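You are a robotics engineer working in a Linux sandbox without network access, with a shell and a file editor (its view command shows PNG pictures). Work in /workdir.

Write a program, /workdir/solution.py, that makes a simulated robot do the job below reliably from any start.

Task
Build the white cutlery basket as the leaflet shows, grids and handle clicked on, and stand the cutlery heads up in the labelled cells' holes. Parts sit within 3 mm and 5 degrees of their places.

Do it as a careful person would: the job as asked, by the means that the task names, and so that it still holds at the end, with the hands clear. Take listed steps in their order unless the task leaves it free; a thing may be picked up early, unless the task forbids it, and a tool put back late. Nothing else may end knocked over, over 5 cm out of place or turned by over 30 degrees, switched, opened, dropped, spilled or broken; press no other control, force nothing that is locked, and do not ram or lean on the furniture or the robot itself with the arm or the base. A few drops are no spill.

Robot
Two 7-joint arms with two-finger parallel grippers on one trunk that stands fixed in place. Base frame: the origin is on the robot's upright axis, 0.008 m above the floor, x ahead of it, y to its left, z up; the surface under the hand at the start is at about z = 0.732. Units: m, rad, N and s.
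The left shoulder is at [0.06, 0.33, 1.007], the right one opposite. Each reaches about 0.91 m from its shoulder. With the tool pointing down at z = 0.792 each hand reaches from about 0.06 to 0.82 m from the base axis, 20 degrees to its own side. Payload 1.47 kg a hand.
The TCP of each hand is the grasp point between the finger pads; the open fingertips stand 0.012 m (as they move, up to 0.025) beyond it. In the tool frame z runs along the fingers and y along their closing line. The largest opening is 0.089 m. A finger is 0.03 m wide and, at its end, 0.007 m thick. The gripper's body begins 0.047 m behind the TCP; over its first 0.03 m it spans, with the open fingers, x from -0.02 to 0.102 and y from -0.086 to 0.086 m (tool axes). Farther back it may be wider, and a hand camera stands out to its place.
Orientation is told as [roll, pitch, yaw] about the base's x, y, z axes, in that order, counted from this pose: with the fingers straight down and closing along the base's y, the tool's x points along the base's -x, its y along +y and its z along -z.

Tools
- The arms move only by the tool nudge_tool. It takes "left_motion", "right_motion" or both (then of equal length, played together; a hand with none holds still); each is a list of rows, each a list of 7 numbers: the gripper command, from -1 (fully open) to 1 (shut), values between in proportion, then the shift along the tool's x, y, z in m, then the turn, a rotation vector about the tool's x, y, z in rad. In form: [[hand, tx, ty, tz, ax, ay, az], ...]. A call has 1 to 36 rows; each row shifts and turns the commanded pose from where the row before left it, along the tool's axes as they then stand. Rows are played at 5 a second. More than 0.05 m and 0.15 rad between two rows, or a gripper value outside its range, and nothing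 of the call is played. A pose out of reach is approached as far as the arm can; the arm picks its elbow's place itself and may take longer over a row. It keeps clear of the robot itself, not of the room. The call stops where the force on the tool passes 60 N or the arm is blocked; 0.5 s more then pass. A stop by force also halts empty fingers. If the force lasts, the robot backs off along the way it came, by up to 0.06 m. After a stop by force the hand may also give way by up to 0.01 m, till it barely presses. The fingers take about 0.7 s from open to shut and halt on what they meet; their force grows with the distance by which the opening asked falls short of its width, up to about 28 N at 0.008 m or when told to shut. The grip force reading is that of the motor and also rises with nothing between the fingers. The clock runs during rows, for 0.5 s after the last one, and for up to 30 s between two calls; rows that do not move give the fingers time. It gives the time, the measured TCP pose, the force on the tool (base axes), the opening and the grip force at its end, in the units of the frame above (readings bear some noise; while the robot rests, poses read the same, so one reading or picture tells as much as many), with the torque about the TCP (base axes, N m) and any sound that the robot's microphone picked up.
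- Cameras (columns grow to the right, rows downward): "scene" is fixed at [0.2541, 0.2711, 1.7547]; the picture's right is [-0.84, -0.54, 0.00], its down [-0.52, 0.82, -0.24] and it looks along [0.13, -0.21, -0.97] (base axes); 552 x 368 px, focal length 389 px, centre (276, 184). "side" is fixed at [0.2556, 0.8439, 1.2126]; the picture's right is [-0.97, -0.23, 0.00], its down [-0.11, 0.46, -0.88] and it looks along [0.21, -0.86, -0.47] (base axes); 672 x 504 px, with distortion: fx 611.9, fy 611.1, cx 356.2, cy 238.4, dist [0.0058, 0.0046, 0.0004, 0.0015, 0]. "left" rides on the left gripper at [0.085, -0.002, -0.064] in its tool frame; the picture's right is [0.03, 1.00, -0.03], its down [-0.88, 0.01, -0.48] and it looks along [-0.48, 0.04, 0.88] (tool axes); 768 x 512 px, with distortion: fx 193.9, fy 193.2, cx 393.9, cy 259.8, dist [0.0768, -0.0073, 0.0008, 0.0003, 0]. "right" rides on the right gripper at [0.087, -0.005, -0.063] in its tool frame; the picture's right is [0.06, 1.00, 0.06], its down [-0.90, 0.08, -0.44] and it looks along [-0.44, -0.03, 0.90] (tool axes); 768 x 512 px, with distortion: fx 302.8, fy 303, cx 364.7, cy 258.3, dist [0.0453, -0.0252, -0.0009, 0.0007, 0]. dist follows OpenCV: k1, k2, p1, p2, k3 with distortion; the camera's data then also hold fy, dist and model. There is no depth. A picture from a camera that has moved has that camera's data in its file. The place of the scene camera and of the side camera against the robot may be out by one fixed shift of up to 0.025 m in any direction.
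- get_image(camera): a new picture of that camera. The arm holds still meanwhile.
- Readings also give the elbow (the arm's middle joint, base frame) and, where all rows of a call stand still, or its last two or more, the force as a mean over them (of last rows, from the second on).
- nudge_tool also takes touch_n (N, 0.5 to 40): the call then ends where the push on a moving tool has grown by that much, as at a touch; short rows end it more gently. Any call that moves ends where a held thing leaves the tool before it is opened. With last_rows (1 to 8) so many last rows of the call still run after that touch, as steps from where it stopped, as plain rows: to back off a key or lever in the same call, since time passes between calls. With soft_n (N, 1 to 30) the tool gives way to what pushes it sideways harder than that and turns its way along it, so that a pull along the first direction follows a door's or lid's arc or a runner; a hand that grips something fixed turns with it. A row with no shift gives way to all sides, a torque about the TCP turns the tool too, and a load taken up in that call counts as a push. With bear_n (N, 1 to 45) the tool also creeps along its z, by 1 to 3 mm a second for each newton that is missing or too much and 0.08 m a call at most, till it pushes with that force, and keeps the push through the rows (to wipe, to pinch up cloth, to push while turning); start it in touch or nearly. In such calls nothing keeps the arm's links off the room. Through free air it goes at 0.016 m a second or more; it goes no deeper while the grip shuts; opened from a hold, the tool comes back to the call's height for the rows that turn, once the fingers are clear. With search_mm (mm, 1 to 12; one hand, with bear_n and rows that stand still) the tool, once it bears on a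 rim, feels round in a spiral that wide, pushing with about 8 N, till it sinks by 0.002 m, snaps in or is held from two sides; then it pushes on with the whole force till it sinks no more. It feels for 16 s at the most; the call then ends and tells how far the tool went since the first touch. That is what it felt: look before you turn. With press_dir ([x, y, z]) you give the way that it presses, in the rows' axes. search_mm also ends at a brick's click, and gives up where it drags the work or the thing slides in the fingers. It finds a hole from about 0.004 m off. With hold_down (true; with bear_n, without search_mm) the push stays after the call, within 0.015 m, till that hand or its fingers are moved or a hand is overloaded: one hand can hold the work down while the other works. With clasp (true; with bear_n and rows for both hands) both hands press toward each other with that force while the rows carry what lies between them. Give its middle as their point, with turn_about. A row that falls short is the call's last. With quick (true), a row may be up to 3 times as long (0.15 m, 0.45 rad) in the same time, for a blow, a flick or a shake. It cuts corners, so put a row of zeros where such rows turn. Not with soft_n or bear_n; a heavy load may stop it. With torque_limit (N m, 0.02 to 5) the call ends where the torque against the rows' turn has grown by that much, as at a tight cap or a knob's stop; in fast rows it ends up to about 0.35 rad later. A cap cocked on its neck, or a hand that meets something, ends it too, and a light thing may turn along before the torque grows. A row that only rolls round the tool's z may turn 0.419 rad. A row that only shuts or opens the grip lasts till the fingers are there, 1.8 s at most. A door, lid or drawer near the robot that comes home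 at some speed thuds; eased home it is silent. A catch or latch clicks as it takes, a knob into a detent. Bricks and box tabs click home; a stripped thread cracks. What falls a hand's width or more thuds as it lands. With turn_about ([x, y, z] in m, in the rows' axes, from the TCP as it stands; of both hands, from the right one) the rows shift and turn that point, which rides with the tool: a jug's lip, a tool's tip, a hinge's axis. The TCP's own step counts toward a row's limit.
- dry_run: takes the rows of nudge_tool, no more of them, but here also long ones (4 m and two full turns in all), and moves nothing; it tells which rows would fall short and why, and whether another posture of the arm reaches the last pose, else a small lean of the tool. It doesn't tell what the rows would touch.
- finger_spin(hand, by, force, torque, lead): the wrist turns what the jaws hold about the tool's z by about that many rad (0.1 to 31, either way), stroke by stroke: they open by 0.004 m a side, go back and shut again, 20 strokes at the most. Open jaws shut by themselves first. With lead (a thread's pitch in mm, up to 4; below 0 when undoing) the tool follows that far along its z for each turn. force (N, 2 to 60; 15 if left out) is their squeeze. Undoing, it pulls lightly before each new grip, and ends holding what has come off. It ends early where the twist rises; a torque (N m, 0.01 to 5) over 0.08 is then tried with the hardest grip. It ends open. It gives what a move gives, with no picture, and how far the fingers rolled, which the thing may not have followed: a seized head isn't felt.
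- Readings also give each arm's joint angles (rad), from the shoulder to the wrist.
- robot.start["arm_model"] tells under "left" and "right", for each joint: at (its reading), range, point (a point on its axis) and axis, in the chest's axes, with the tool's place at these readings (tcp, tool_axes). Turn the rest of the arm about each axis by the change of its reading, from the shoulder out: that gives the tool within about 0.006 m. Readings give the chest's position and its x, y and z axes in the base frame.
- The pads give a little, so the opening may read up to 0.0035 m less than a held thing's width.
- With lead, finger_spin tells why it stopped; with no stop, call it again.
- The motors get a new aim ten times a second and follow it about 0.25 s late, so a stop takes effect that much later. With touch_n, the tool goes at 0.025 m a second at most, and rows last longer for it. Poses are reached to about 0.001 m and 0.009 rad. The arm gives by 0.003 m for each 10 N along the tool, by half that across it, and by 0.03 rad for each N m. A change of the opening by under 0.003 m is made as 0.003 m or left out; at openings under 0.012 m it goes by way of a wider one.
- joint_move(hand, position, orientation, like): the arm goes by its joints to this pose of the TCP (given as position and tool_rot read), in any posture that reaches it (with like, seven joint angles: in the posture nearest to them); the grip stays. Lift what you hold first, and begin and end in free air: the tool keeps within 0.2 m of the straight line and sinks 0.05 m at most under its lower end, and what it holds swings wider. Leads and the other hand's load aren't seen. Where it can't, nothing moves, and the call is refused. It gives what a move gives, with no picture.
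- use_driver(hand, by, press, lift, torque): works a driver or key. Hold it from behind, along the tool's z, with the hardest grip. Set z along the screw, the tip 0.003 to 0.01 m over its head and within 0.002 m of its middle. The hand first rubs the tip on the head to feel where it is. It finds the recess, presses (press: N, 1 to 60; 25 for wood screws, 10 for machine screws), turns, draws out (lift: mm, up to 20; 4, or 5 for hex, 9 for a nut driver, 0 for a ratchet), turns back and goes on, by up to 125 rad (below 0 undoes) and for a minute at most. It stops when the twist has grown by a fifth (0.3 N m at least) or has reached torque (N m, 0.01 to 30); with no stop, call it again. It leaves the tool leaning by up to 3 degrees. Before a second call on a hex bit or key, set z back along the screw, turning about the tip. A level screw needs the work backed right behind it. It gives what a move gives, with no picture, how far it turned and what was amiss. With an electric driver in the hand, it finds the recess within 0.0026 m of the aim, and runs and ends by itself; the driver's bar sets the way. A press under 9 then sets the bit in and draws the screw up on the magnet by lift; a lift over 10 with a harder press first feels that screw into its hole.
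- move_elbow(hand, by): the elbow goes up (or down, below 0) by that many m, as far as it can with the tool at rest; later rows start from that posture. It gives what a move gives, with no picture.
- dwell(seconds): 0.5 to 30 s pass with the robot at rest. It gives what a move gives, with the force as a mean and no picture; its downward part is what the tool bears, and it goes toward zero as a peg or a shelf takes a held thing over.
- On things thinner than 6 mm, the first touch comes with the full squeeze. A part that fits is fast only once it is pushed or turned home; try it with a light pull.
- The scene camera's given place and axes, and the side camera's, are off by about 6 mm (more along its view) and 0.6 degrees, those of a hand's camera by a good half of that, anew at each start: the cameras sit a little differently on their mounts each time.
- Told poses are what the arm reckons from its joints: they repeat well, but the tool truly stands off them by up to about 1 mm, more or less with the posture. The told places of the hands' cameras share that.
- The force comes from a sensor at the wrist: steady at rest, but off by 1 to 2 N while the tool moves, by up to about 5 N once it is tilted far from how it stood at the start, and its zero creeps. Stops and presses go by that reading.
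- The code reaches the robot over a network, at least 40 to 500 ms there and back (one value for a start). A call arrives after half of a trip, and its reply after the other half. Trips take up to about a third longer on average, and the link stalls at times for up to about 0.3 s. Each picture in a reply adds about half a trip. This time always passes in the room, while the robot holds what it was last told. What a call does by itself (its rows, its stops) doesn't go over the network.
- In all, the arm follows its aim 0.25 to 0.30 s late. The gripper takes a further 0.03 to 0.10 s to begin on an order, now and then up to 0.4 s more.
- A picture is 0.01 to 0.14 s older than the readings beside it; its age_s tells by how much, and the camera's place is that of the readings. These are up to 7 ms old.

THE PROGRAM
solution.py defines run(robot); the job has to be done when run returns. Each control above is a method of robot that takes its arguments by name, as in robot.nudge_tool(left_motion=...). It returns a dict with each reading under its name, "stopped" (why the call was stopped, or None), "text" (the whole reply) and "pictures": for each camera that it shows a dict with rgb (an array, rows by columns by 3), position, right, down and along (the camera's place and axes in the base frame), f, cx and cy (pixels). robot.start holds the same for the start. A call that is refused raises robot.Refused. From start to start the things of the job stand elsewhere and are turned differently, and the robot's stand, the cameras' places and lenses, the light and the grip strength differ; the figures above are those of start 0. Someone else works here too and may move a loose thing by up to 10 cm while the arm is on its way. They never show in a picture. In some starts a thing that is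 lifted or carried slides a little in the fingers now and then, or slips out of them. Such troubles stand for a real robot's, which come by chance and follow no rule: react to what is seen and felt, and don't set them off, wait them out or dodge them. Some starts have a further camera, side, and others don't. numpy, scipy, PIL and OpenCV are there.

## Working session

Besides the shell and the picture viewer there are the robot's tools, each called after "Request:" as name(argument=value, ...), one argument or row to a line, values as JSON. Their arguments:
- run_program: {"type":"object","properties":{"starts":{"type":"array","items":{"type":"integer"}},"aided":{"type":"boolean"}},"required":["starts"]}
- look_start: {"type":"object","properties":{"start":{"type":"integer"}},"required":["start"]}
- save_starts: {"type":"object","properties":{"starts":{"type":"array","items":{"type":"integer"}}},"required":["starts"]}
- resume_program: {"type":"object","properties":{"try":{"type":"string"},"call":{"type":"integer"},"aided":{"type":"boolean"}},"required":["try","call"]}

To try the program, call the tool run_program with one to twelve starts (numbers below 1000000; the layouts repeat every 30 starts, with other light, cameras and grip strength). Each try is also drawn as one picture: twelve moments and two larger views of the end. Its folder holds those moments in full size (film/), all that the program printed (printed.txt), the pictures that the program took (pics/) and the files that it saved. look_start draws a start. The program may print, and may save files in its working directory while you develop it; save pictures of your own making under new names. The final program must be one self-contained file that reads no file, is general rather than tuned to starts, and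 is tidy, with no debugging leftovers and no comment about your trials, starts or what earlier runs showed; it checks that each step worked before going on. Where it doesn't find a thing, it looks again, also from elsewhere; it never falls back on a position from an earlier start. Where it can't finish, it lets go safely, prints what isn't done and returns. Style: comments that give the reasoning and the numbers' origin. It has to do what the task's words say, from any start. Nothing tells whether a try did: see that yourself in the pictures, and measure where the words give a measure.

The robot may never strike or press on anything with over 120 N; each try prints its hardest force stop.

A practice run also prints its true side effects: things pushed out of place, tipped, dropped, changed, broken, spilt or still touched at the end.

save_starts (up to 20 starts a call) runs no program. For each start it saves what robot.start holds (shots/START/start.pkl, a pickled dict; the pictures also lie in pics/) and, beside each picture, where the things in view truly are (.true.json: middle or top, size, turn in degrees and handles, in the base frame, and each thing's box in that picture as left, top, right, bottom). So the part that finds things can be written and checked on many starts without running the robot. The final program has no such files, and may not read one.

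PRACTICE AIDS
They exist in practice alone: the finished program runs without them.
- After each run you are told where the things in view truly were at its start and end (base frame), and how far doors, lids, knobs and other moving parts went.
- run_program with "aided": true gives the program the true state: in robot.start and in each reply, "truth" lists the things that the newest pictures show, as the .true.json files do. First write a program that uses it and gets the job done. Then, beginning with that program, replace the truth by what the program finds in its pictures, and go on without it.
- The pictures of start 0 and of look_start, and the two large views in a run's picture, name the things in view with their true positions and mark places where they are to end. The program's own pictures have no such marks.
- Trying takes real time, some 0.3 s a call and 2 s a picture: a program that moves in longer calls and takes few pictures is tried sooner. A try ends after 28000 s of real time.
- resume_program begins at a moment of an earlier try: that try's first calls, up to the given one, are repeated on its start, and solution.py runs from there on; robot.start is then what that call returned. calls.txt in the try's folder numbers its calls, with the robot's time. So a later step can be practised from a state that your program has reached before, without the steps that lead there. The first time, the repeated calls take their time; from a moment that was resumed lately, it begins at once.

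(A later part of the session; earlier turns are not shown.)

View /workdir/v/a.png

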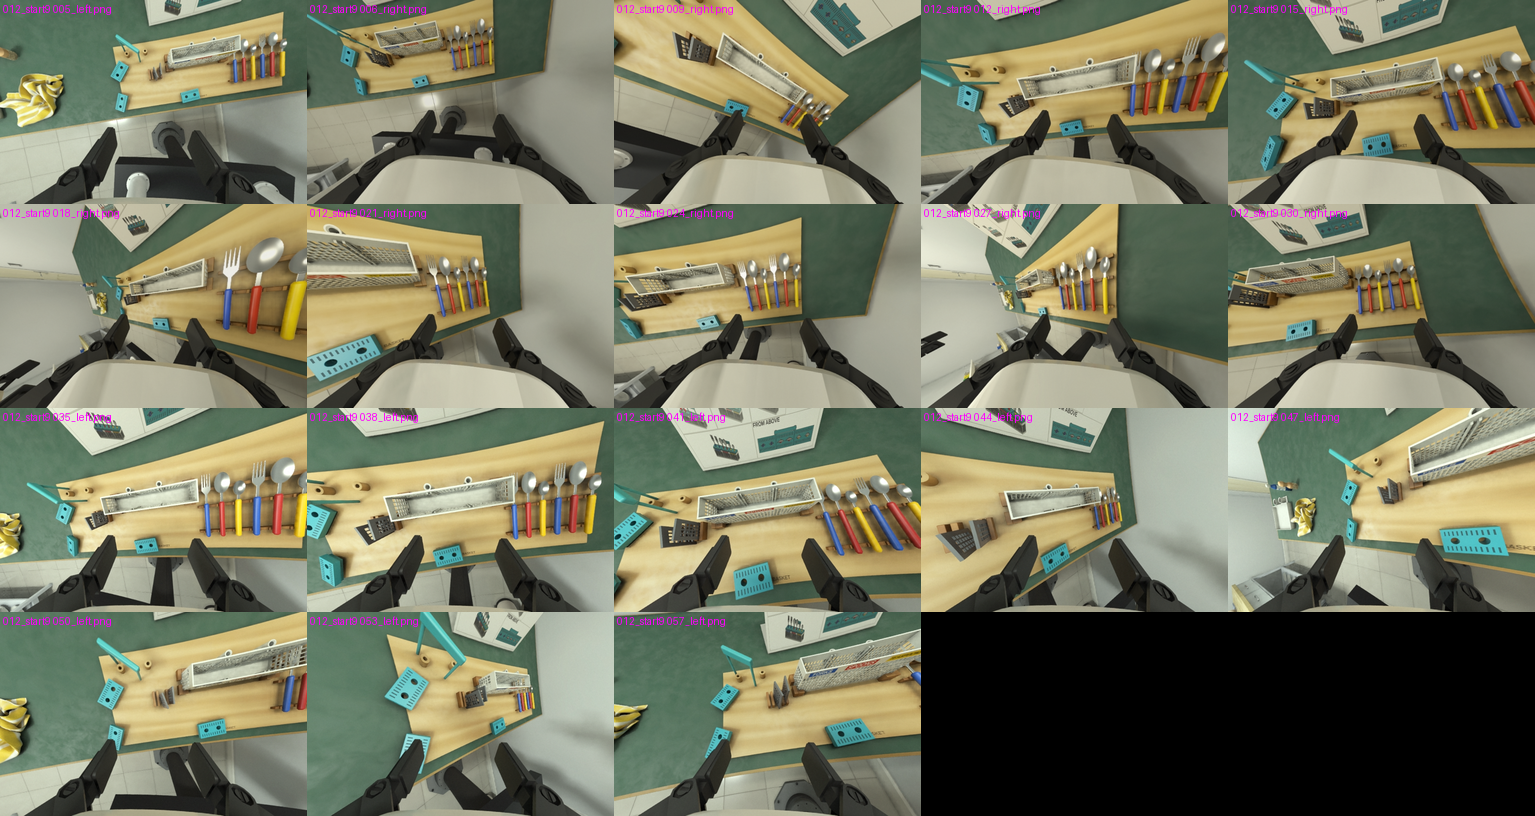

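```bash
cd /workdir && wc -l src/*.py dev/*.py && ls runs
```

```text
    97 src/a_base.py
    63 src/b_kin.py
   272 src/c_shapes.py
   207 src/d_view.py
    96 src/e_basket.py
   181 src/f_scene.py
    96 src/g_arm.py
   193 src/h_rig.py
    50 src/j_job.py
    63 dev/common.py
    22 dev/e1.py
    28 dev/e2.py
    20 dev/e3.py
    16 dev/e4.py
    24 dev/e5.py
    23 dev/e6.py
    39 dev/e7.py
     9 dev/e8.py
     4 dev/e9.py
    12 dev/k0.py
    20 dev/k1.py
    21 dev/k2.py
    19 dev/layouts.py
    61 dev/lib0.py
    41 dev/lib1.py
    43 dev/lib2.py
    16 dev/mont.py
    17 dev/ortho0.py
    49 dev/spy.py
     8 dev/sub.py
    11 dev/t1.py
    13 dev/t10.py
    32 dev/t2.py
    16 dev/t3.py
     5 dev/t4.py
     7 dev/t5.py
    43 dev/t6.py
    11 dev/t7.py
    10 dev/t8.py
    20 dev/t9.py
  1978 total
003_start0
005_start0
005_start9
006_start9
007_start1
007_start11
007_start18
007_start24
007_start27
007_start9
008_start0
009_start0
010_start0
011_start0
012_start9
```

```bash
cd /workdir && cat src/a_base.py src/b_kin.py src/c_shapes.py
```

```text
import collections
import contextlib
import functools
import itertools
import warnings

import cv2
import numpy as np
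from scipy.spatial.transform import Rotation

MM = 0.001
EX, EY, EZ = np.eye(3)


class Trouble(Exception):
    """A step did not work; the message says what was seen or felt."""


# ----------------------------------------------------------------------------------------------
# Poses (4 x 4 matrices)
# ----------------------------------------------------------------------------------------------

def rot(vector):
    """Rotation matrix (or a stack of them) of a rotation vector."""
    return Rotation.from_rotvec(vector).as_matrix()


def rotvec(matrix):
    return Rotation.from_matrix(matrix[..., :3, :3]).as_rotvec()


def pose(place=(0, 0, 0), axes=np.eye(3)):
    T = np.eye(4)
    T[:3, :3], T[:3, 3] = axes, place
    return T


def shift(x=0.0, y=0.0, z=0.0):
    return pose((x, y, z))


def turn(axis, angle):
    return pose(axes=rot(np.asarray(axis) * angle))


def inv(T):
    return pose(-T[:3, :3].T @ T[:3, 3], T[:3, :3].T)


def apply(T, points):
    return np.asarray(points, float) @ T[:3, :3].T + T[:3, 3]


def norm(v):
    return np.linalg.norm(v, axis=-1)


def unit(v):
    return v / np.maximum(norm(v), 1e-12)[..., None]


def apart(A, B):
    """Distance and angle between two poses."""
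    return norm(A[:3, 3] - B[:3, 3]), norm(rotvec(inv(A) @ B))


def between(A, B, share):
    """The pose that lies this share of the straight way from A to B."""
    return pose(A[:3, 3] + share * (B[:3, 3] - A[:3, 3]), A[:3, :3] @ rot(share * rotvec(inv(A) @ B)))


def nudged(x):
    """The small move with the shift x[:3] and the turn x[3:6]."""
    return pose(x[:3], rot(x[3:6]))


def about(point, T):
    """The move T, with its turn made about this point."""
    return pose(point) @ T @ pose(-np.asarray(point))


def ramp(value, zero, one):
    return np.clip((value - zero) / (one - zero), 0, 1)


def wrap(angle):
    return (angle + np.pi) % (2 * np.pi) - np.pi


def hand_pose(place, heading=0.0, lean=0.0):
    """Fingers down, the camera on the side that `heading` points to, the fingers leant that way.

    With heading 0 the camera is on the far side, which puts the last joint mid-range.
    """
    return pose(place, rot(EZ * heading) @ rot(EX * np.pi) @ rot(EY * lean))


# ----------------------------------------------------------------------------------------------
# Arm geometry
# ----------------------------------------------------------------------------------------------

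class Linkage:
    """One arm's joints (axes z y z y z y z when all read zero), with a closed-form inverse."""

    def __init__(self, model, chest):
        T, points, axes = np.eye(4), [], []
        for axis, point, angle in zip(model["axis"], model["point"], model["at"]):
            axes.append(T[:3, :3] @ axis)
            points.append(apply(T, point))
            T = T @ about(point, turn(unit(np.array(axis)), -angle))
        self.shoulder = points[1] + chest
        self.upper, self.fore = points[3] - points[1], points[5] - points[3]
        self.wrist = apply(T, model["tcp"]) - points[5]
        self.sign = np.round(np.sum(axes, axis=1))
        self.low, self.high = np.array(model["range"]).T

    def forward(self, q):
        """For rows of joint angles: tool poses, and balls (points, radii) that wrap the links."""
        q = np.atleast_2d(q) * self.sign
        frames = list(itertools.accumulate(
            (rot(q[:, [i]] * (EY if i % 2 else EZ)) for i in range(7)), np.matmul))
        elbow = self.shoulder + frames[2] @ self.upper
        wrist = elbow + frames[3] @ self.fore
        tool = np.tile(np.eye(4), (len(q), 1, 1))
        tool[:, :3, :3], tool[:, :3, 3] = frames[6] @ rot(EZ * np.pi), wrist + frames[5] @ self.wrist
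        # The forearm starts about 0.1 m to the right of the elbow and curves in toward the wrist.
        balls = [elbow, elbow + frames[3] @ [0, -0.1, 0], elbow + frames[3] @ [-0.06, -0.09, 0.12],
                 wrist - frames[3] @ [0, 0, 0.11], wrist, wrist + frames[4] @ [0, 0.06, 0],
                 tool[:, :3, 3] - 0.25 * tool[:, :3, 2], tool[:, :3, 3] - 0.17 * tool[:, :3, 2]]
        return tool, np.stack(balls, 1), np.array([0.06, 0.05, 0.04, 0.05, 0.05, 0.045, 0.05, 0.045])

    def inverse(self, T, margin=0.12):
        """All postures that reach T, this far inside the joint limits; the last joint is swept."""
        q7 = np.tile(np.arange(-3.0, 3.0, 0.02), 2)
        branch = np.repeat([1, -1], len(q7) // 2)
        hand = T[:3, :3] @ rot(-(q7 + np.pi)[:, None] * EZ)
        reach = T[:3, 3] - hand @ self.wrist - self.shoulder
        a, b = norm(self.upper), norm(self.fore)
        bend = np.arccos(np.clip((norm(reach) ** 2 - a * a - b * b) / (2 * a * b), -1, 1))
        q4 = bend + np.arctan2(self.upper[0], self.upper[2]) - np.arctan2(self.fore[0], self.fore[2])
        knee = rot(q4[:, None] * EY)
        # Swing the bent arm onto the wrist, then about that line till joints 5 and 6 are square.
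        own, line = unit(self.upper + knee @ self.fore), unit(reach)
        swing = rot(unit(np.cross(own, line)) * np.arccos(np.clip(np.sum(own * line, 1), -1, 1))[:, None])
        fore, pin = (swing @ knee)[:, :, 2], hand[:, :, 1]
        c = np.sum(fore * line, 1) * np.sum(pin * line, 1)
        u, v = np.sum(fore * pin, 1) - c, np.sum(np.cross(line, fore) * pin, 1)
        ratio = -c / np.maximum(np.hypot(u, v), 1e-9)
        upper = rot(line * (np.arctan2(v, u) + branch * np.arccos(np.clip(ratio, -1, 1)))[:, None]) @ swing
        rest = (upper @ knee).transpose(0, 2, 1) @ hand
        q = np.stack([np.arctan2(upper[:, 1, 2], upper[:, 0, 2]), np.arccos(np.clip(upper[:, 2, 2], -1, 1)),
                      np.arctan2(upper[:, 2, 1], -upper[:, 2, 0]), q4,
                      np.arctan2(-rest[:, 0, 1], rest[:, 1, 1]), np.arctan2(-rest[:, 2, 0], rest[:, 2, 2]), q7], 1)
        q = q[(abs(ratio) <= 1) & (bend > 2 * margin)]
        twin = q.copy()
        twin[:, :3] = wrap(q[:, :3] * [1, -1, 1] + [np.pi, 0, np.pi])
        q = np.vstack([q, twin]) * self.sign
        return q[np.all((q > self.low + margin) & (q < self.high - margin), axis=1)]




# ----------------------------------------------------------------------------------------------
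# Models of the kit and the hand
# ----------------------------------------------------------------------------------------------

# What an edge looks like, going outward across it.
OUTLINE, BRIGHT_INSIDE, DARK_INSIDE, ANY_STEP = 0, 1, -1, 2


def spaced(half, step):
    """Evenly spread offsets within +-half, about a step apart."""
    count = max(1, round(2 * half / step))
    return (np.arange(count) + 0.5) * 2 * half / count - half


class Shape:
    """A model made of boxes with rounded edges, round rod ends and marks drawn on its faces.

    Sizes are given in mm and multiplied by the scale. `colour` names the colour within its outline.
    """

    def __init__(self, scale=1.0, colour=None):
        self.unit, self.colour = scale * MM, colour
        self.boxes, self.ends, self.marks = [], [], []

    def box(self, centre, size, rounding=0.0):
        self.boxes.append((np.array(centre) * self.unit, (np.array(size) / 2 - rounding) * self.unit,
                           rounding * self.unit))
        return self

    def _ellipse(self, centre, size):
        a, b = np.diag(size)[np.flatnonzero(size)] / 2
        angle = spaced(np.pi, 0.3)[:, None]
        radial, along = a * np.cos(angle) + b * np.sin(angle), b * np.cos(angle) - a * np.sin(angle)
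        return (centre + radial) * self.unit, unit(along), unit(radial)

    def end(self, centre, diameter, facing):
        self.ends.append((*self._ellipse(centre, (diameter, diameter, 0)), facing))
        return self

    def oval(self, centre, size, facing, look):
        """An ellipse on a face; its size is 0 along `facing`."""
        self.marks.append((*self._ellipse(centre, size), facing, look))

    def frame(self, centre, size, facing, look):
        """A rectangle on a face; its size is 0 along `facing`."""
        for a, b in itertools.permutations(np.flatnonzero(size)):
            for side in (-1, 1) if size[a] > 6 else ():
                along, out = np.eye(3)[a], side * np.eye(3)[b]
                points = centre + out * size[b] / 2 + np.outer(spaced(size[a] / 2 - 1, 3), along)
                self.marks.append((points * self.unit, along + 0 * points, out + 0 * points, facing, look))

    def edges(self, eye, up):
        """Rows of (point, tangent, outward, look) for the edges that face the eye.

        The light comes from above, so a face that looks up is brighter than the sides next to it.
        """
        rows = [np.zeros((0, 10))]
        if self.colour:
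            points, along, one, two, rounding = self._box_edges
            out = unit(np.cross(along, eye - points))
            out *= np.sign(np.sum(out * (one + two), 1, keepdims=True))
            outline = np.all(out * (one + two) >= 0, axis=1)
            rows.append(np.column_stack([points + rounding * out, along, out, np.full(len(out), OUTLINE)])[outline])
            for top, side in ((one, two), (two, one)):
                crease = ((rounding[:, 0] == 0) & (top @ up > 0.8) & (np.sum(unit(eye - points) * top, 1) > 0.2)
                          & (np.sum(unit(eye - points) * side, 1) > 0.25))
                rows.append(np.column_stack([points, along, side - top, np.full(len(out), BRIGHT_INSIDE)])[crease])
        for points, along, out, facing in self.ends:
            rim = ((eye - points) @ facing > 0) != (np.sum((eye - points) * out, 1) > 0)
            rows.append(np.column_stack([points, along, unit(out + facing), np.full(len(points), OUTLINE)])[rim])
        for points, along, out, facing, look in self.marks:
            faced = unit(eye - points) @ facing > 0.25
            rows.append(np.column_stack([points, along, out, np.full(len(points), look)])[faced])
        return np.vstack(rows)

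    def _box_edges(self):
        """Points along the boxes' edges with their tangents, their two faces' normals and the rounding."""
        rows = []
        for (centre, half, rounding), a, s, t in itertools.product(self.boxes, range(3), (-1, 1), (-1, 1)):
            along, one, two = np.roll(np.diag([1, s, t]), a, axis=1)
            rows += [[*(centre + (one + two) * half + step * along), *along, *one, *two, rounding]
                     for step in spaced(half[a], 2.5 * MM) if half[a] > MM]
        return np.split(np.array(rows), [3, 6, 9, 12], axis=1)

    def hides(self, points, eye):
        """Which points (in the shape's axes) lie behind it, seen from eye."""
        behind = np.zeros(len(points), bool)
        way = (points - eye).T
        steep = 1 / np.where(abs(way) < 1e-9, 1e-9, way)
        for centre, half, rounding in self.boxes:
            core = half + 0.65 * rounding - 0.2 * MM  # a little small, so that its own edges show
            a, b = ((centre + side * core - eye)[:, None] * steep for side in (-1, 1))
            behind |= np.minimum(a, b).max(0).clip(0) < np.maximum(a, b).min(0).clip(max=1)
        return behind

    def distance(self, points):
        """Distance of points (in the shape's axes) from its surface, negative inside."""
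        gaps = []
        for centre, half, rounding in self.boxes:
            x, y, z = (abs(points[..., i] - centre[i]) - half[i] for i in range(3))
            outside = np.sqrt(x.clip(0) ** 2 + y.clip(0) ** 2 + z.clip(0) ** 2)
            gaps.append(outside + np.maximum(np.maximum(x, y), z).clip(max=0) - rounding)
        return np.min(gaps, axis=0)

    def skin(self):
        """Points along the boxes' edges, 6 mm apart: closer than a finger is thick."""
        points = []
        for (centre, half, rounding), a, s, t in itertools.product(self.boxes, range(3), (-1, 1), (-1, 1)):
            length = half[a] + rounding
            steps = np.linspace(-length, length, int(length / 0.003) + 2)
            points.append(centre + np.roll([0, s, t], a) * (half + 0.8 * rounding) + np.outer(steps, np.eye(3)[a]))
        return np.vstack(points)


def fingertip(gap):
    """How far the fingertips stand beyond the TCP; they swing on an arc (found by touching a top)."""
    return 0.0244 - 2.35 * (gap - 0.018) ** 2


@functools.lru_cache(maxsize=64)
def hand_shape(gap, margin=0.0, with_camera=True):
    """The gripper in tool axes, as measured in pictures from the other hand; margin in mm."""
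    shape, tip, half = Shape(), fingertip(gap) / MM, gap / MM / 2

    def block(*spans):
        shape.box(np.mean(spans, axis=1), np.ptp(spans, axis=1) + 2 * margin)

    for side in (-1, 1):
        block((-15, 15), side * np.array([half, half + 6.5]), (tip - 15, tip))
        block((-15, 15), side * np.array([half, half + 12.5]), (tip - 42, tip - 15))
        block((-15, 15), side * np.array([half - 2, half + 24]), (tip - 60, tip - 42))
        block((-15, 15), side * np.array([half / 2, 55 + 0.74 * half]), (-85, tip - 54))
    block((-30, 30), (-51, 51), (-80, -37))
    block((-58, 38), (-50, 50), (-150, -78))
    block((-45, 45), (-55, 55), (-290, -150))
    if with_camera:
        block((72, 112), (-15, 15), (-100, -60))
        block((38, 80), (-8, 8), (-125, -90))
    return shape


# The kit's drawing sizes in mm. One common factor, measured on the basket, scales all of them.
# The basket's axes: origin under its middle, y along it, x toward the side with the sockets.
RIM = np.array([51.6, 255.2, 81.2])
WALL, FLOOR = 3.0, 3.7
SLOT_Y, CELL_Y, HOLE_Y = 42.3, 84.5, 20.6
SOCKET = np.array([32.8, 42.6, 73.2])
HANDLE_SEAT = 45.8
PLUG, GRID_TOP = 6.1, 17.3
ROD = 104.5
BOARD, BOARD_X = np.array([305.8, 745.5, 11.6]), -38.0


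def basket_shape(scale):
    shape = Shape(scale)
    width, length, height = RIM
    shape.frame((0, 0, height), (width, length, 0), EZ, BRIGHT_INSIDE)
    shape.frame((0, 0, height), (width - 2 * WALL, length - 2 * WALL, 0), EZ, DARK_INSIDE)
    for side in (-1, 1):
        shape.box((side * (width - WALL) / 2, 0, height / 2), (WALL, length, height))
        shape.box((0, side * (length - WALL) / 2, height / 2), (width, WALL, height))
        shape.box(SOCKET * [1, side, 1] - [0, 0, 16], (15, 15, 32))
        shape.oval(SOCKET * [1, side, 1], (15, 15, 0), EZ, BRIGHT_INSIDE)
    return shape


def board_shape(scale):
    """The board's wooden holders, in the basket's axes."""
    shape = Shape(scale)
    for side in (-1, 1):
        shape.box((0, side * 129.5, 9), (76, 35, 18))
        shape.box((67, 271.5 + side * SOCKET[1], 10.5), (20, 20, 21))
    for y in (170.5, 184.5, 212.5, 226.5):
        shape.box((-37.5, y, 7.5), (49, 7, 15))
    for x in (-129, -51, -4):
        shape.box((x, -258, 7), (8, 220, 14))
    return shape


Grip = collections.namedtuple("Grip", "T width cost")


class Kind:
    """One sort of part. Its axes are the basket's when it is fitted; its origin goes in first.

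    `mouth` is how far over its seat it first meets the basket, below `guided` the basket guides
    it, and `play` is how far off it may come (all given in mm).
    """

    def __init__(self, name, shape, middle, mouth, guided, play, snaps=False, head=None):
        self.name, self.shape, self.snaps, self.head = name, shape, snaps, head
        self.middle = EZ * middle * shape.unit
        self.mouth, self.guided, self.play = mouth * shape.unit, guided * shape.unit, play * MM
        self.twins = [np.eye(4), turn(EZ, np.pi)]
        self.grips = []

    def pinch(self, point, past, closing, approach, width, cost):
        """Allow a grip whose fingertips end `past` mm beyond the point, with the camera either side."""
        width = width * self.shape.unit
        place = np.array(point) * self.shape.unit + approach * (past * MM - fingertip(width))
        for y in (closing, -closing):
            self.grips.append(Grip(pose(place, np.column_stack([np.cross(y, approach), y, approach])), width, cost))


# Upright grips are best; leaning ones reach farther. The pads stay flat on the part either way.
LEANS = np.radians([0, 12, -12, 24, -24, 36, -36, 48, -48, 58, -58, 68, -68])


def divider_kind(scale):
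    kind = Kind("divider", Shape(scale, "grey").box((0, 0, 38.2), (45, 4, 76.4)), 38.2, RIM[2] - FLOOR, 63, 1.1)
    kind.twins += [T @ about(kind.middle, turn(EY, np.pi)) for T in kind.twins]
    for lean in LEANS:
        kind.pinch((0, 0, 76.4 - 9), 9 * np.cos(2 * lean).clip(0.4), EY, rot(EY * lean) @ -EZ, 4, abs(lean))
    for side in (-1, 1):  # lying flat, it is taken by its edges
        kind.pinch((0, 0, 76.4 - 12), 1.3, EX, side * EY, 45, 2)
    return kind


def grid_kind(scale):
    shape = Shape(scale, "teal").box((0, 0, (PLUG + GRID_TOP) / 2), (51.6, 83.5, GRID_TOP - PLUG))
    shape.box((0, 0, PLUG / 2), (45, 78, PLUG))
    for side in (-1, 1):
        shape.oval((0, side * HOLE_Y, GRID_TOP), (14.5, 14.5, 0), EZ, DARK_INSIDE)
        shape.oval((0, side * HOLE_Y, 0), (14.5, 14.5, 0), -EZ, DARK_INSIDE)
    kind = Kind("grid", shape, (PLUG + GRID_TOP) / 2, PLUG, 3.2, 0.7, snaps=True)
    for lean, y in itertools.product(LEANS, (0, 12, -12, 24, -24)):
        # The plate is as wide as the rim, so the fingers' lowest corner ends 1.5 mm over its underside.
        tips = (0, y + 15 * np.sin(lean) * np.cos(lean), PLUG + 1.5 + 15 * abs(np.sin(lean)) / scale)
        kind.pinch(tips, 0, EX, rot(EX * lean) @ -EZ, 51.6, 1.5 * abs(lean) + abs(y) / 40)
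    return kind


def handle_kind(scale):
    shape = Shape(scale, "teal").box((0, 0, 89.4), (11.4, 98, 18), 3.5)
    kind = Kind("handle", shape, 89.4, RIM[2] - PLUG + GRID_TOP - HANDLE_SEAT, 21, 1.8, snaps=True)
    for y in (-SOCKET[1], SOCKET[1]):
        shape.box((0, y, 44), (7.2, 7.2, 88), 3.6).end((0, y, 0), 4.5, -EZ)
        for lean in np.radians([50, -50, 70, -70, 90, -90]):  # by a leg, if it lies flat or far off
            kind.pinch((0, y, 60), 4 + 15 * np.cos(lean), EY, rot(EY * lean) @ -EZ, 7.2, 3)
    for lean in LEANS:
        kind.pinch((0, 0, 89.4), 11, EX, rot(EX * lean) @ -EZ, 11.4, abs(lean))
    return kind


def cutlery_kind(scale, name, colour, neck, head_width, head_length):
    shape = Shape(scale, colour).box((0, 0, ROD / 2), (11.2, 11.2, ROD), 5.6)
    shape.end((0, 0, 0), 7, -EZ).end((0, 0, ROD), 7, EZ)
    head, middle = Shape(scale), ROD + neck + head_length / 2
    head.box((0, 0, ROD + neck / 2), (2, 5.5, neck)).box((0, 0, middle), (4, head_width, head_length))
    for facing in (EX, -EX):
        head.frame(facing + EZ * (ROD + neck / 2), (0, 5.5, neck), facing, ANY_STEP)
        mark = head.frame if name == "fork" else head.oval
        mark(2 * facing + EZ * middle, (0, head_width, head_length), facing, ANY_STEP)
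    top = RIM[2] - PLUG + GRID_TOP - FLOOR
    kind = Kind(name, shape, ROD / 2, top, top - 12, 2.0, head=head)
    # At 68 mm the fingers just clear the rack's upper rail, which leaves the shortest fall.
    for z, past, lean, roll in itertools.product((68, 50), (9, 4.5), (0, 0.12, -0.12, 0.24, -0.24),
                                                 (0, 0.2, -0.2, 0.4, -0.4, 0.7, -0.7)):
        for axes in (rot(EZ * roll), rot(EZ * (roll + np.pi))):
            kind.pinch((0, 0, z), past, axes @ EY, axes @ rot(EY * lean) @ EX, 11.2,
                       (68 - z) / 12 + (9 - past) / 5 + abs(lean) + abs(roll))
    return kind


def kit(scale):
    return [divider_kind(scale), grid_kind(scale), handle_kind(scale),
            cutlery_kind(scale, "fork", "blue", 30, 22, 50), cutlery_kind(scale, "spoon", "red", 23.5, 34.4, 53),
            cutlery_kind(scale, "teaspoon", "yellow", 11, 23.9, 36)]
```

```bash
cd /workdir && cat src/d_view.py src/e_basket.py
```

```text
# ----------------------------------------------------------------------------------------------
# Pictures and model fitting
# ----------------------------------------------------------------------------------------------

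class Camera:
    """What is learnt about a camera during the job: its true seat and how it shows colours."""

    def __init__(self):
        self.fix = np.eye(4)
        self.gain = np.ones(3, np.float32)
        self.wood = self.table = None


def told_place(picture):
    axes = np.column_stack([picture["right"], picture["down"], picture["along"]])
    return pose(picture["position"], rot(rotvec(axes)))


class View:
    """One picture; `blinds` are the (shape, pose) pairs of the hands as they stood in it."""

    def __init__(self, picture, camera, blinds=()):
        self.rgb = np.asarray(picture["rgb"], np.float32)
        self.camera, self.blinds = camera, list(blinds)
        self.told = told_place(picture)
        self.focal = np.array([picture["f"], picture.get("fy", picture["f"])], np.float32)
        self.centre = np.array([picture["cx"], picture["cy"]], np.float32) - 0.5
        self.lens = [float(k) for k in picture.get("dist", np.zeros(5))]

    @property
    def T(self):
        return self.told @ self.camera.fix

    def pixels(self, points):
        """Pixels of points in camera axes; far off the picture where the lens model folds back."""
        x, y = (points[..., i] / np.maximum(points[..., 2], 1e-3) for i in (0, 1))
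        k1, k2, p1, p2, k3 = self.lens
        r = x * x + y * y
        gain = 1 + r * (k1 + r * (k2 + r * k3))
        uv = np.stack([x * gain + 2 * p1 * x * y + p2 * (r + 2 * x * x),
                       y * gain + p1 * (r + 2 * y * y) + 2 * p2 * x * y], -1) * self.focal + self.centre
        uv[(r > 4) | (1 + r * (3 * k1 + 5 * r * k2) < 0.6)] = -1000
        return uv

    def project(self, points):
        return self.pixels(apply(inv(self.T), points))

    def holds(self, uv, border=2):
        height, width = self.rgb.shape[:2]
        return (abs(uv[..., 0] - width / 2) < width / 2 - border) & (abs(uv[..., 1] - height / 2) < height / 2 - border)

    def shows(self, points, bodies=()):
        """Which points are in the picture and behind neither a hand nor these (shape, pose) pairs."""
        shown = self.holds(self.project(points))
        for shape, T in [*bodies, *self.blinds]:
            shown[shown] = ~shape.hides(apply(inv(T), points[shown]), apply(inv(T), self.T[:3, 3]))
        return shown

    def colours(self, uv):
        """White-balanced colours at a 2-d array of pixels."""
        return cv2.remap(self.rgb, uv.astype(np.float32), None, cv2.INTER_LINEAR) * self.camera.gain

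    def on_level(self, points, z):
        """Where the lines of sight to these points pass the height z."""
        eye = self.T[:3, 3]
        return eye + (points - eye) * ((z - eye[2]) / (points[..., 2:] - eye[2]))


def sample(views, points, bodies=()):
    """The colours of these points in all the pictures that show them."""
    return np.vstack([view.colours(view.project(points)[None])[0][view.shows(points, bodies)] for view in views])


def excess(rgb, a, b):
    """By what share of the brightest channel one channel tops another."""
    return (rgb[..., a] - rgb[..., b]) / (brightness(rgb) + 10)


def brightness(rgb):
    return np.maximum(np.maximum(rgb[..., 0], rgb[..., 1]), rgb[..., 2])


def tint(rgb, colour, camera):
    """A figure that grows toward the named colour, even where blur mixes it with its surroundings."""
    if colour == "grey":
        return -np.maximum(abs(excess(rgb, 0, 2)), abs(excess(rgb, 1, 0)))
    if colour in ("teal", "blue"):  # weighted by brightness, so that glare and shade leave it alike
        return excess(rgb, 2, 0) * np.sqrt(brightness(rgb) / brightness(camera.wood))
    return excess(rgb, 0, 1 if colour == "red" else 2)


def likeness(rgb, colour, camera):
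    """How much a 2-d array of white-balanced colours looks like the named one, from 0 to 1.

    The table is greenish and the wood yellowish, so grey, teal and yellow are judged against them.
    """
    def hue_near(degrees, spread):
        return ramp(abs((hue - degrees + 180) % 360 - 180), spread + 6, spread - 2)

    hue, saturation, value = cv2.split(cv2.cvtColor(rgb.astype(np.float32), cv2.COLOR_RGB2HSV))
    own, table, wood = (tint(c, colour, camera) for c in (rgb, camera.table, camera.wood))
    if colour == "grey":
        tinged = np.maximum(excess(rgb, 0, 2) / excess(camera.wood, 0, 2),
                            excess(rgb, 1, 0) / excess(camera.table, 1, 0))
        return ramp(tinged, 0.8, 0.4) * ramp(saturation, 0.4, 0.25) * ramp(value / brightness(camera.wood), 1.1, 0.8)
    if colour == "teal":
        return hue_near(187, 23) * ramp(own - max(table, 0.05), 0.04, 0.12)
    if colour == "yellow":
        return hue_near(52, 14) * ramp(own - wood, 0.08, 0.2)
    return hue_near({"blue": 226, "red": 352}[colour], 20) * ramp(saturation, 0.2, 0.38) * ramp(value, 20, 40)


Edges = collections.namedtuple("Edges", "points normals places clarity lengths reach")


def find_edges(view, shape, seen_as, others, reach):
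    """Look up to `reach` mm across each visible model edge for the picture's edge.

    seen_as takes model points into camera axes. For each model point it returns the edge's normal
    in the picture, where along it the edge was found and how clearly (0 to 1), how much the point
    counts (less where points crowd in the picture) and the reach in px.
    """
    eye = np.linalg.inv(seen_as)[:3, 3]
    rows = shape.edges(eye, (view.T @ seen_as)[2, :3])
    rows = rows[~shape.hides(rows[:, :3], eye)]
    rows = rows[view.shows(apply(view.T @ seen_as, rows[:, :3]), others)]
    if len(rows):
        points = apply(seen_as, rows[:, :3])
        reach = np.clip(round(reach * MM * view.focal[0] / np.median(points[:, 2])), 2, 25)
        rows = rows[view.holds(view.pixels(points), reach + 4)]
    if not len(rows):
        return Edges(np.zeros((0, 3)), np.zeros((0, 2)), *np.zeros((4, 0)))
    uv, ahead, outside = (view.pixels(apply(seen_as, rows[:, :3] + 0.1 * MM * d))
                          for d in (0, rows[:, 3:6], rows[:, 6:9]))
    along, look = unit(ahead - uv), rows[:, 9:]
    normals = along[:, ::-1] * [1, -1]
    normals *= np.sign(np.sum(normals * (outside - uv), 1, keepdims=True))
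    offsets = np.arange(-reach - 2.5, reach + 2.6, 0.5)
    line = uv[:, None] + offsets[:, None] * normals[:, None]
    profile = sum(view.colours(line + side * along[:, None]) for side in (-1, 0, 1)) / 3
    slope = profile[:, 4:-6] - profile[:, 6:-4]
    # Blue counts most in brightness: there the white rim differs most from the wood.
    strength = np.where(abs(look) == 1, look * (slope @ [0.3, 0.6, 0.8]), norm(slope))
    score = strength.clip(0)
    if shape.colour:  # colour is more blurred than brightness, so it is read 2.5 px to either side
        like, own = likeness(profile, shape.colour, view.camera), tint(profile, shape.colour, view.camera)
        fitting = np.maximum(like[:, :-10] * (1 - 0.7 * like[:, 10:]), 0.7 * ramp(own[:, :-10] - own[:, 10:], 0.03, 0.15))
        score = np.where(look == OUTLINE, score * fitting, score)
    peak = (strength[:, 1:-1] >= strength[:, :-2]) & (strength[:, 1:-1] > strength[:, 2:])
    score, offsets = score[:, 1:-1] * peak, offsets[6:-6]
    best, row = np.argmax(np.sqrt(score) * np.exp(-(offsets / reach) ** 2), 1), np.arange(len(rows))
    before, top, after = (strength[row, best + i] for i in range(3))
    found = offsets[best] + np.clip(0.25 * (before - after) / np.minimum(before - 2 * top + after, -1e-6), -0.3, 0.3)
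    # Grain makes steps of up to 3 grey levels a pixel; from 10 on an edge is certain.
    return Edges(rows[:, :3], normals, np.sum(normals * uv, 1) + found, ramp(score[row, best], 3, 10),
                 ramp(norm(ahead - uv), 0, 0.12), np.full(len(rows), reach))


def solve(misfit, x, spread, cut, weight=1.0):
    """Robust Gauss-Newton steps on a misfit in px; `spread` is how far from 0 x is expected."""
    spread, here = np.asarray(spread, float), misfit(x)
    slopes = np.stack([misfit(x + 1e-6 * e) - here for e in np.eye(len(x))], 1) / 1e-6
    slopes[norm(slopes) > 1e6] = 0
    for _ in range(5):
        error = misfit(x)
        weighted = slopes.T * (weight / (1 + (error / cut) ** 2) ** 2)
        x = x - np.linalg.solve(weighted @ slopes + np.diag(spread ** -2), weighted @ error + x / spread ** 2)
    return x


def fit_edges(terms, placing, spread, reaches, x=None):
    """Fit the unknowns x so that the models' edges lie on those of the pictures.

    terms are (view, shape, things that may hide it); placing(x) gives each term's matrix from
    model to camera axes. Returns x and, for each term, how many edge points fit and how many showed.
    """
    def misfits(x):
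        return [np.sum(term[0].pixels(apply(M, edges.points)) * edges.normals, 1) - edges.places
                for term, M, edges in zip(terms, placing(x), found)]

    x = np.zeros(len(spread)) if x is None else x
    for reach in reaches:
        found = [find_edges(view, shape, M, others, reach) for (view, shape, others), M in zip(terms, placing(x))]
        x = solve(lambda x: np.concatenate(misfits(x)), x, spread, np.concatenate([e.reach for e in found]) / 2,
                  np.concatenate([e.clarity * e.lengths for e in found]))
    return x, np.array([(e.lengths @ ((abs(error) < e.reach / 2) & (e.clarity > 0.2)), e.lengths.sum())
                        for error, e in zip(misfits(x), found)])


def share(counts):
    """The share of edge points that fit; a few points alone prove little."""
    fitting, showing = np.reshape(counts, (-1, 2)).sum(0)
    return fitting / (showing + 5)


def fit_pose(shape, T, views, others, reaches, spread, pivot=(0, 0, 0)):
    """Fit one shape's pose; `spread` gives the expected shift and turn in its own axes."""
    seen_as = [inv(view.T) @ T for view in views]

    def placing(x):
        move = about(pivot, nudged(x))
        return [M @ move for M in seen_as]

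    x, counts = fit_edges([(view, shape, others) for view in views], placing, spread, reaches)
    return T @ about(pivot, nudged(x)), counts


# ----------------------------------------------------------------------------------------------
# Finding the board and the basket, and calibrating the hand cameras on the basket's rim
# ----------------------------------------------------------------------------------------------

RIM_CORNERS = np.array([(x * (RIM[0] - WALL) / 2, y * (RIM[1] - WALL) / 2, RIM[2])
                        for x in (-1, 1) for y in (-1, 1)]) * MM


def level_map(views, feature, frame, size, cell):
    """A feature of the pictures' colours, mapped onto the x-y plane of `frame`."""
    x, y = (spaced(s / 2, cell) for s in size)
    points = apply(frame, np.stack([*np.meshgrid(x, y, indexing="ij"), np.zeros((len(x), len(y)))], -1))
    total, count = 0.0, 0.0
    for view in views:
        shown = view.shows(points.reshape(-1, 3)).reshape(points.shape[:2])
        total, count = total + shown * feature(view.colours(view.project(points))), count + shown
    return (total / np.maximum(count, 1)).astype(np.float32), points.reshape(-1, 3)


def match_pattern(image, pattern, half, cell, angle):
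    """Score and cell at which a rectangular pattern, turned by angle, best fits a level map.

    pattern(x, y) is positive where the feature should be high and negative where it should be low.
    """
    c, s = np.cos(angle), np.sin(angle)
    cells = np.ceil(abs(np.array([[c, s], [s, c]])) @ half / cell)
    x, y = np.meshgrid(*(np.arange(-n, n + 1) * cell for n in cells), indexing="ij")
    u, v = abs(c * x + s * y), abs(c * y - s * x)
    kernel = pattern(u, v) * ((u < half[0]) & (v < half[1]))
    kernel = kernel.clip(0) / kernel.clip(0).sum() - kernel.clip(max=0) / kernel.clip(max=0).sum()
    score = cv2.filter2D(image, -1, kernel.astype(np.float32), borderType=cv2.BORDER_REPLICATE)
    return score.max(), score.argmax()


def find_board(views, z):
    """The wooden rectangle on the green table: a score from 0 to 1, and the basket's rough pose."""
    def wooden(c):
        return ramp(c[..., 0] - c[..., 2], 0, 40) * (c[..., 0] > 0.9 * c[..., 1])

    def board(x, y):
        return np.where((x < half[0]) & (y < half[1]), 1.0, -1.0)

    cell, half = 0.005, BOARD[:2] * MM / 2
    image, points = level_map(views, wooden, shift(0.55, 0, z), (1.0, 1.5), cell)
    (score, place), angle = max((match_pattern(image, board, half + 0.04, cell, a), a)
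                                for a in np.radians(np.arange(-45, 46)))
    return score, pose(points[place], rot(EZ * angle)) @ shift(-BOARD_X * MM)


def rim_corners(view, guess):
    """Pixels of the corners of the thin white rim, which is sought within a few cm of the guess."""
    def match(size, angle):
        def rim(x, y):  # the short ends count thrice, or they would not fix its length
            off = abs(np.maximum(x - half[0], y - half[1]))
            return np.clip(1.5 - off / MM, -1, 1) * (off < 0.0045) * np.where(y > half[1] - 0.006, 3, 1)

        half = size * RIM_CORNERS[-1, :2]
        return match_pattern(image, rim, half + 0.005, MM, angle), size, angle

    image, points = level_map([view], lambda c: c.min(-1), guess @ shift(z=RIM[2] * MM), (0.15, 0.38), MM)
    (_, place), size, angle = max(match(size, angle) for size in np.arange(0.86, 1.15, 0.012)
                                  for angle in np.radians(np.arange(-4, 4.1, 0.8)))
    return view.project(apply(pose(points[place], guess[:3, :3] @ rot(EZ * angle)), RIM_CORNERS * [size, size, 0]))


def calibrate(close, far, guess):
    """The basket's pose and scale, and the worst camera's share of rim edges that fit.

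    It also corrects the cameras' seats, which are told to about 3 mm and 0.005 rad. Close pictures
    show the whole rim and start the fit; far ones tell the scale from a camera's depth.
    """
    def basket(x):
        return guess @ pose(x[:3], rot(EZ * x[3]))

    def placing(x):
        scaled = basket(x) @ np.diag([1 + x[4]] * 3 + [1])
        fixes = {camera: nudged(x[5 + 6 * i:]) for i, camera in enumerate(cameras)}
        return [inv(pose(off) @ view.told @ fixes[view.camera]) @ scaled
                for view, off in zip(views, x[-3 * len(views):].reshape(-1, 3))]

    def corner_misfit(x):
        return np.ravel([view.pixels(apply(M, RIM_CORNERS)) - uv for view, M, uv in zip(close, placing(x), corners)])

    views, corners = close + far, [rim_corners(view, guess) for view in close]
    cameras = list(dict.fromkeys(view.camera for view in views))
    # Each picture may also sit a little off, as the tool does from one posture to the next.
    spread = [0.05, 0.05, 0.05, 0.1, 0.05] + ([0.003] * 3 + [0.005] * 3) * len(cameras) + [0.0001] * 3 * len(views)
    x, shape = np.zeros(len(spread)), basket_shape(1.0)
    for cut in (100, 20, 5):
        x = solve(corner_misfit, x, spread, cut)
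    x, counts = fit_edges([(view, shape, []) for view in views], placing, spread, (3, 3, 2, 1.5, 1.5), x)
    for i, camera in enumerate(cameras):
        camera.fix = nudged(x[5 + 6 * i:])
    return basket(x), 1 + x[4], min(share(counts[[v.camera is camera for v in views]]) for camera in cameras)
```

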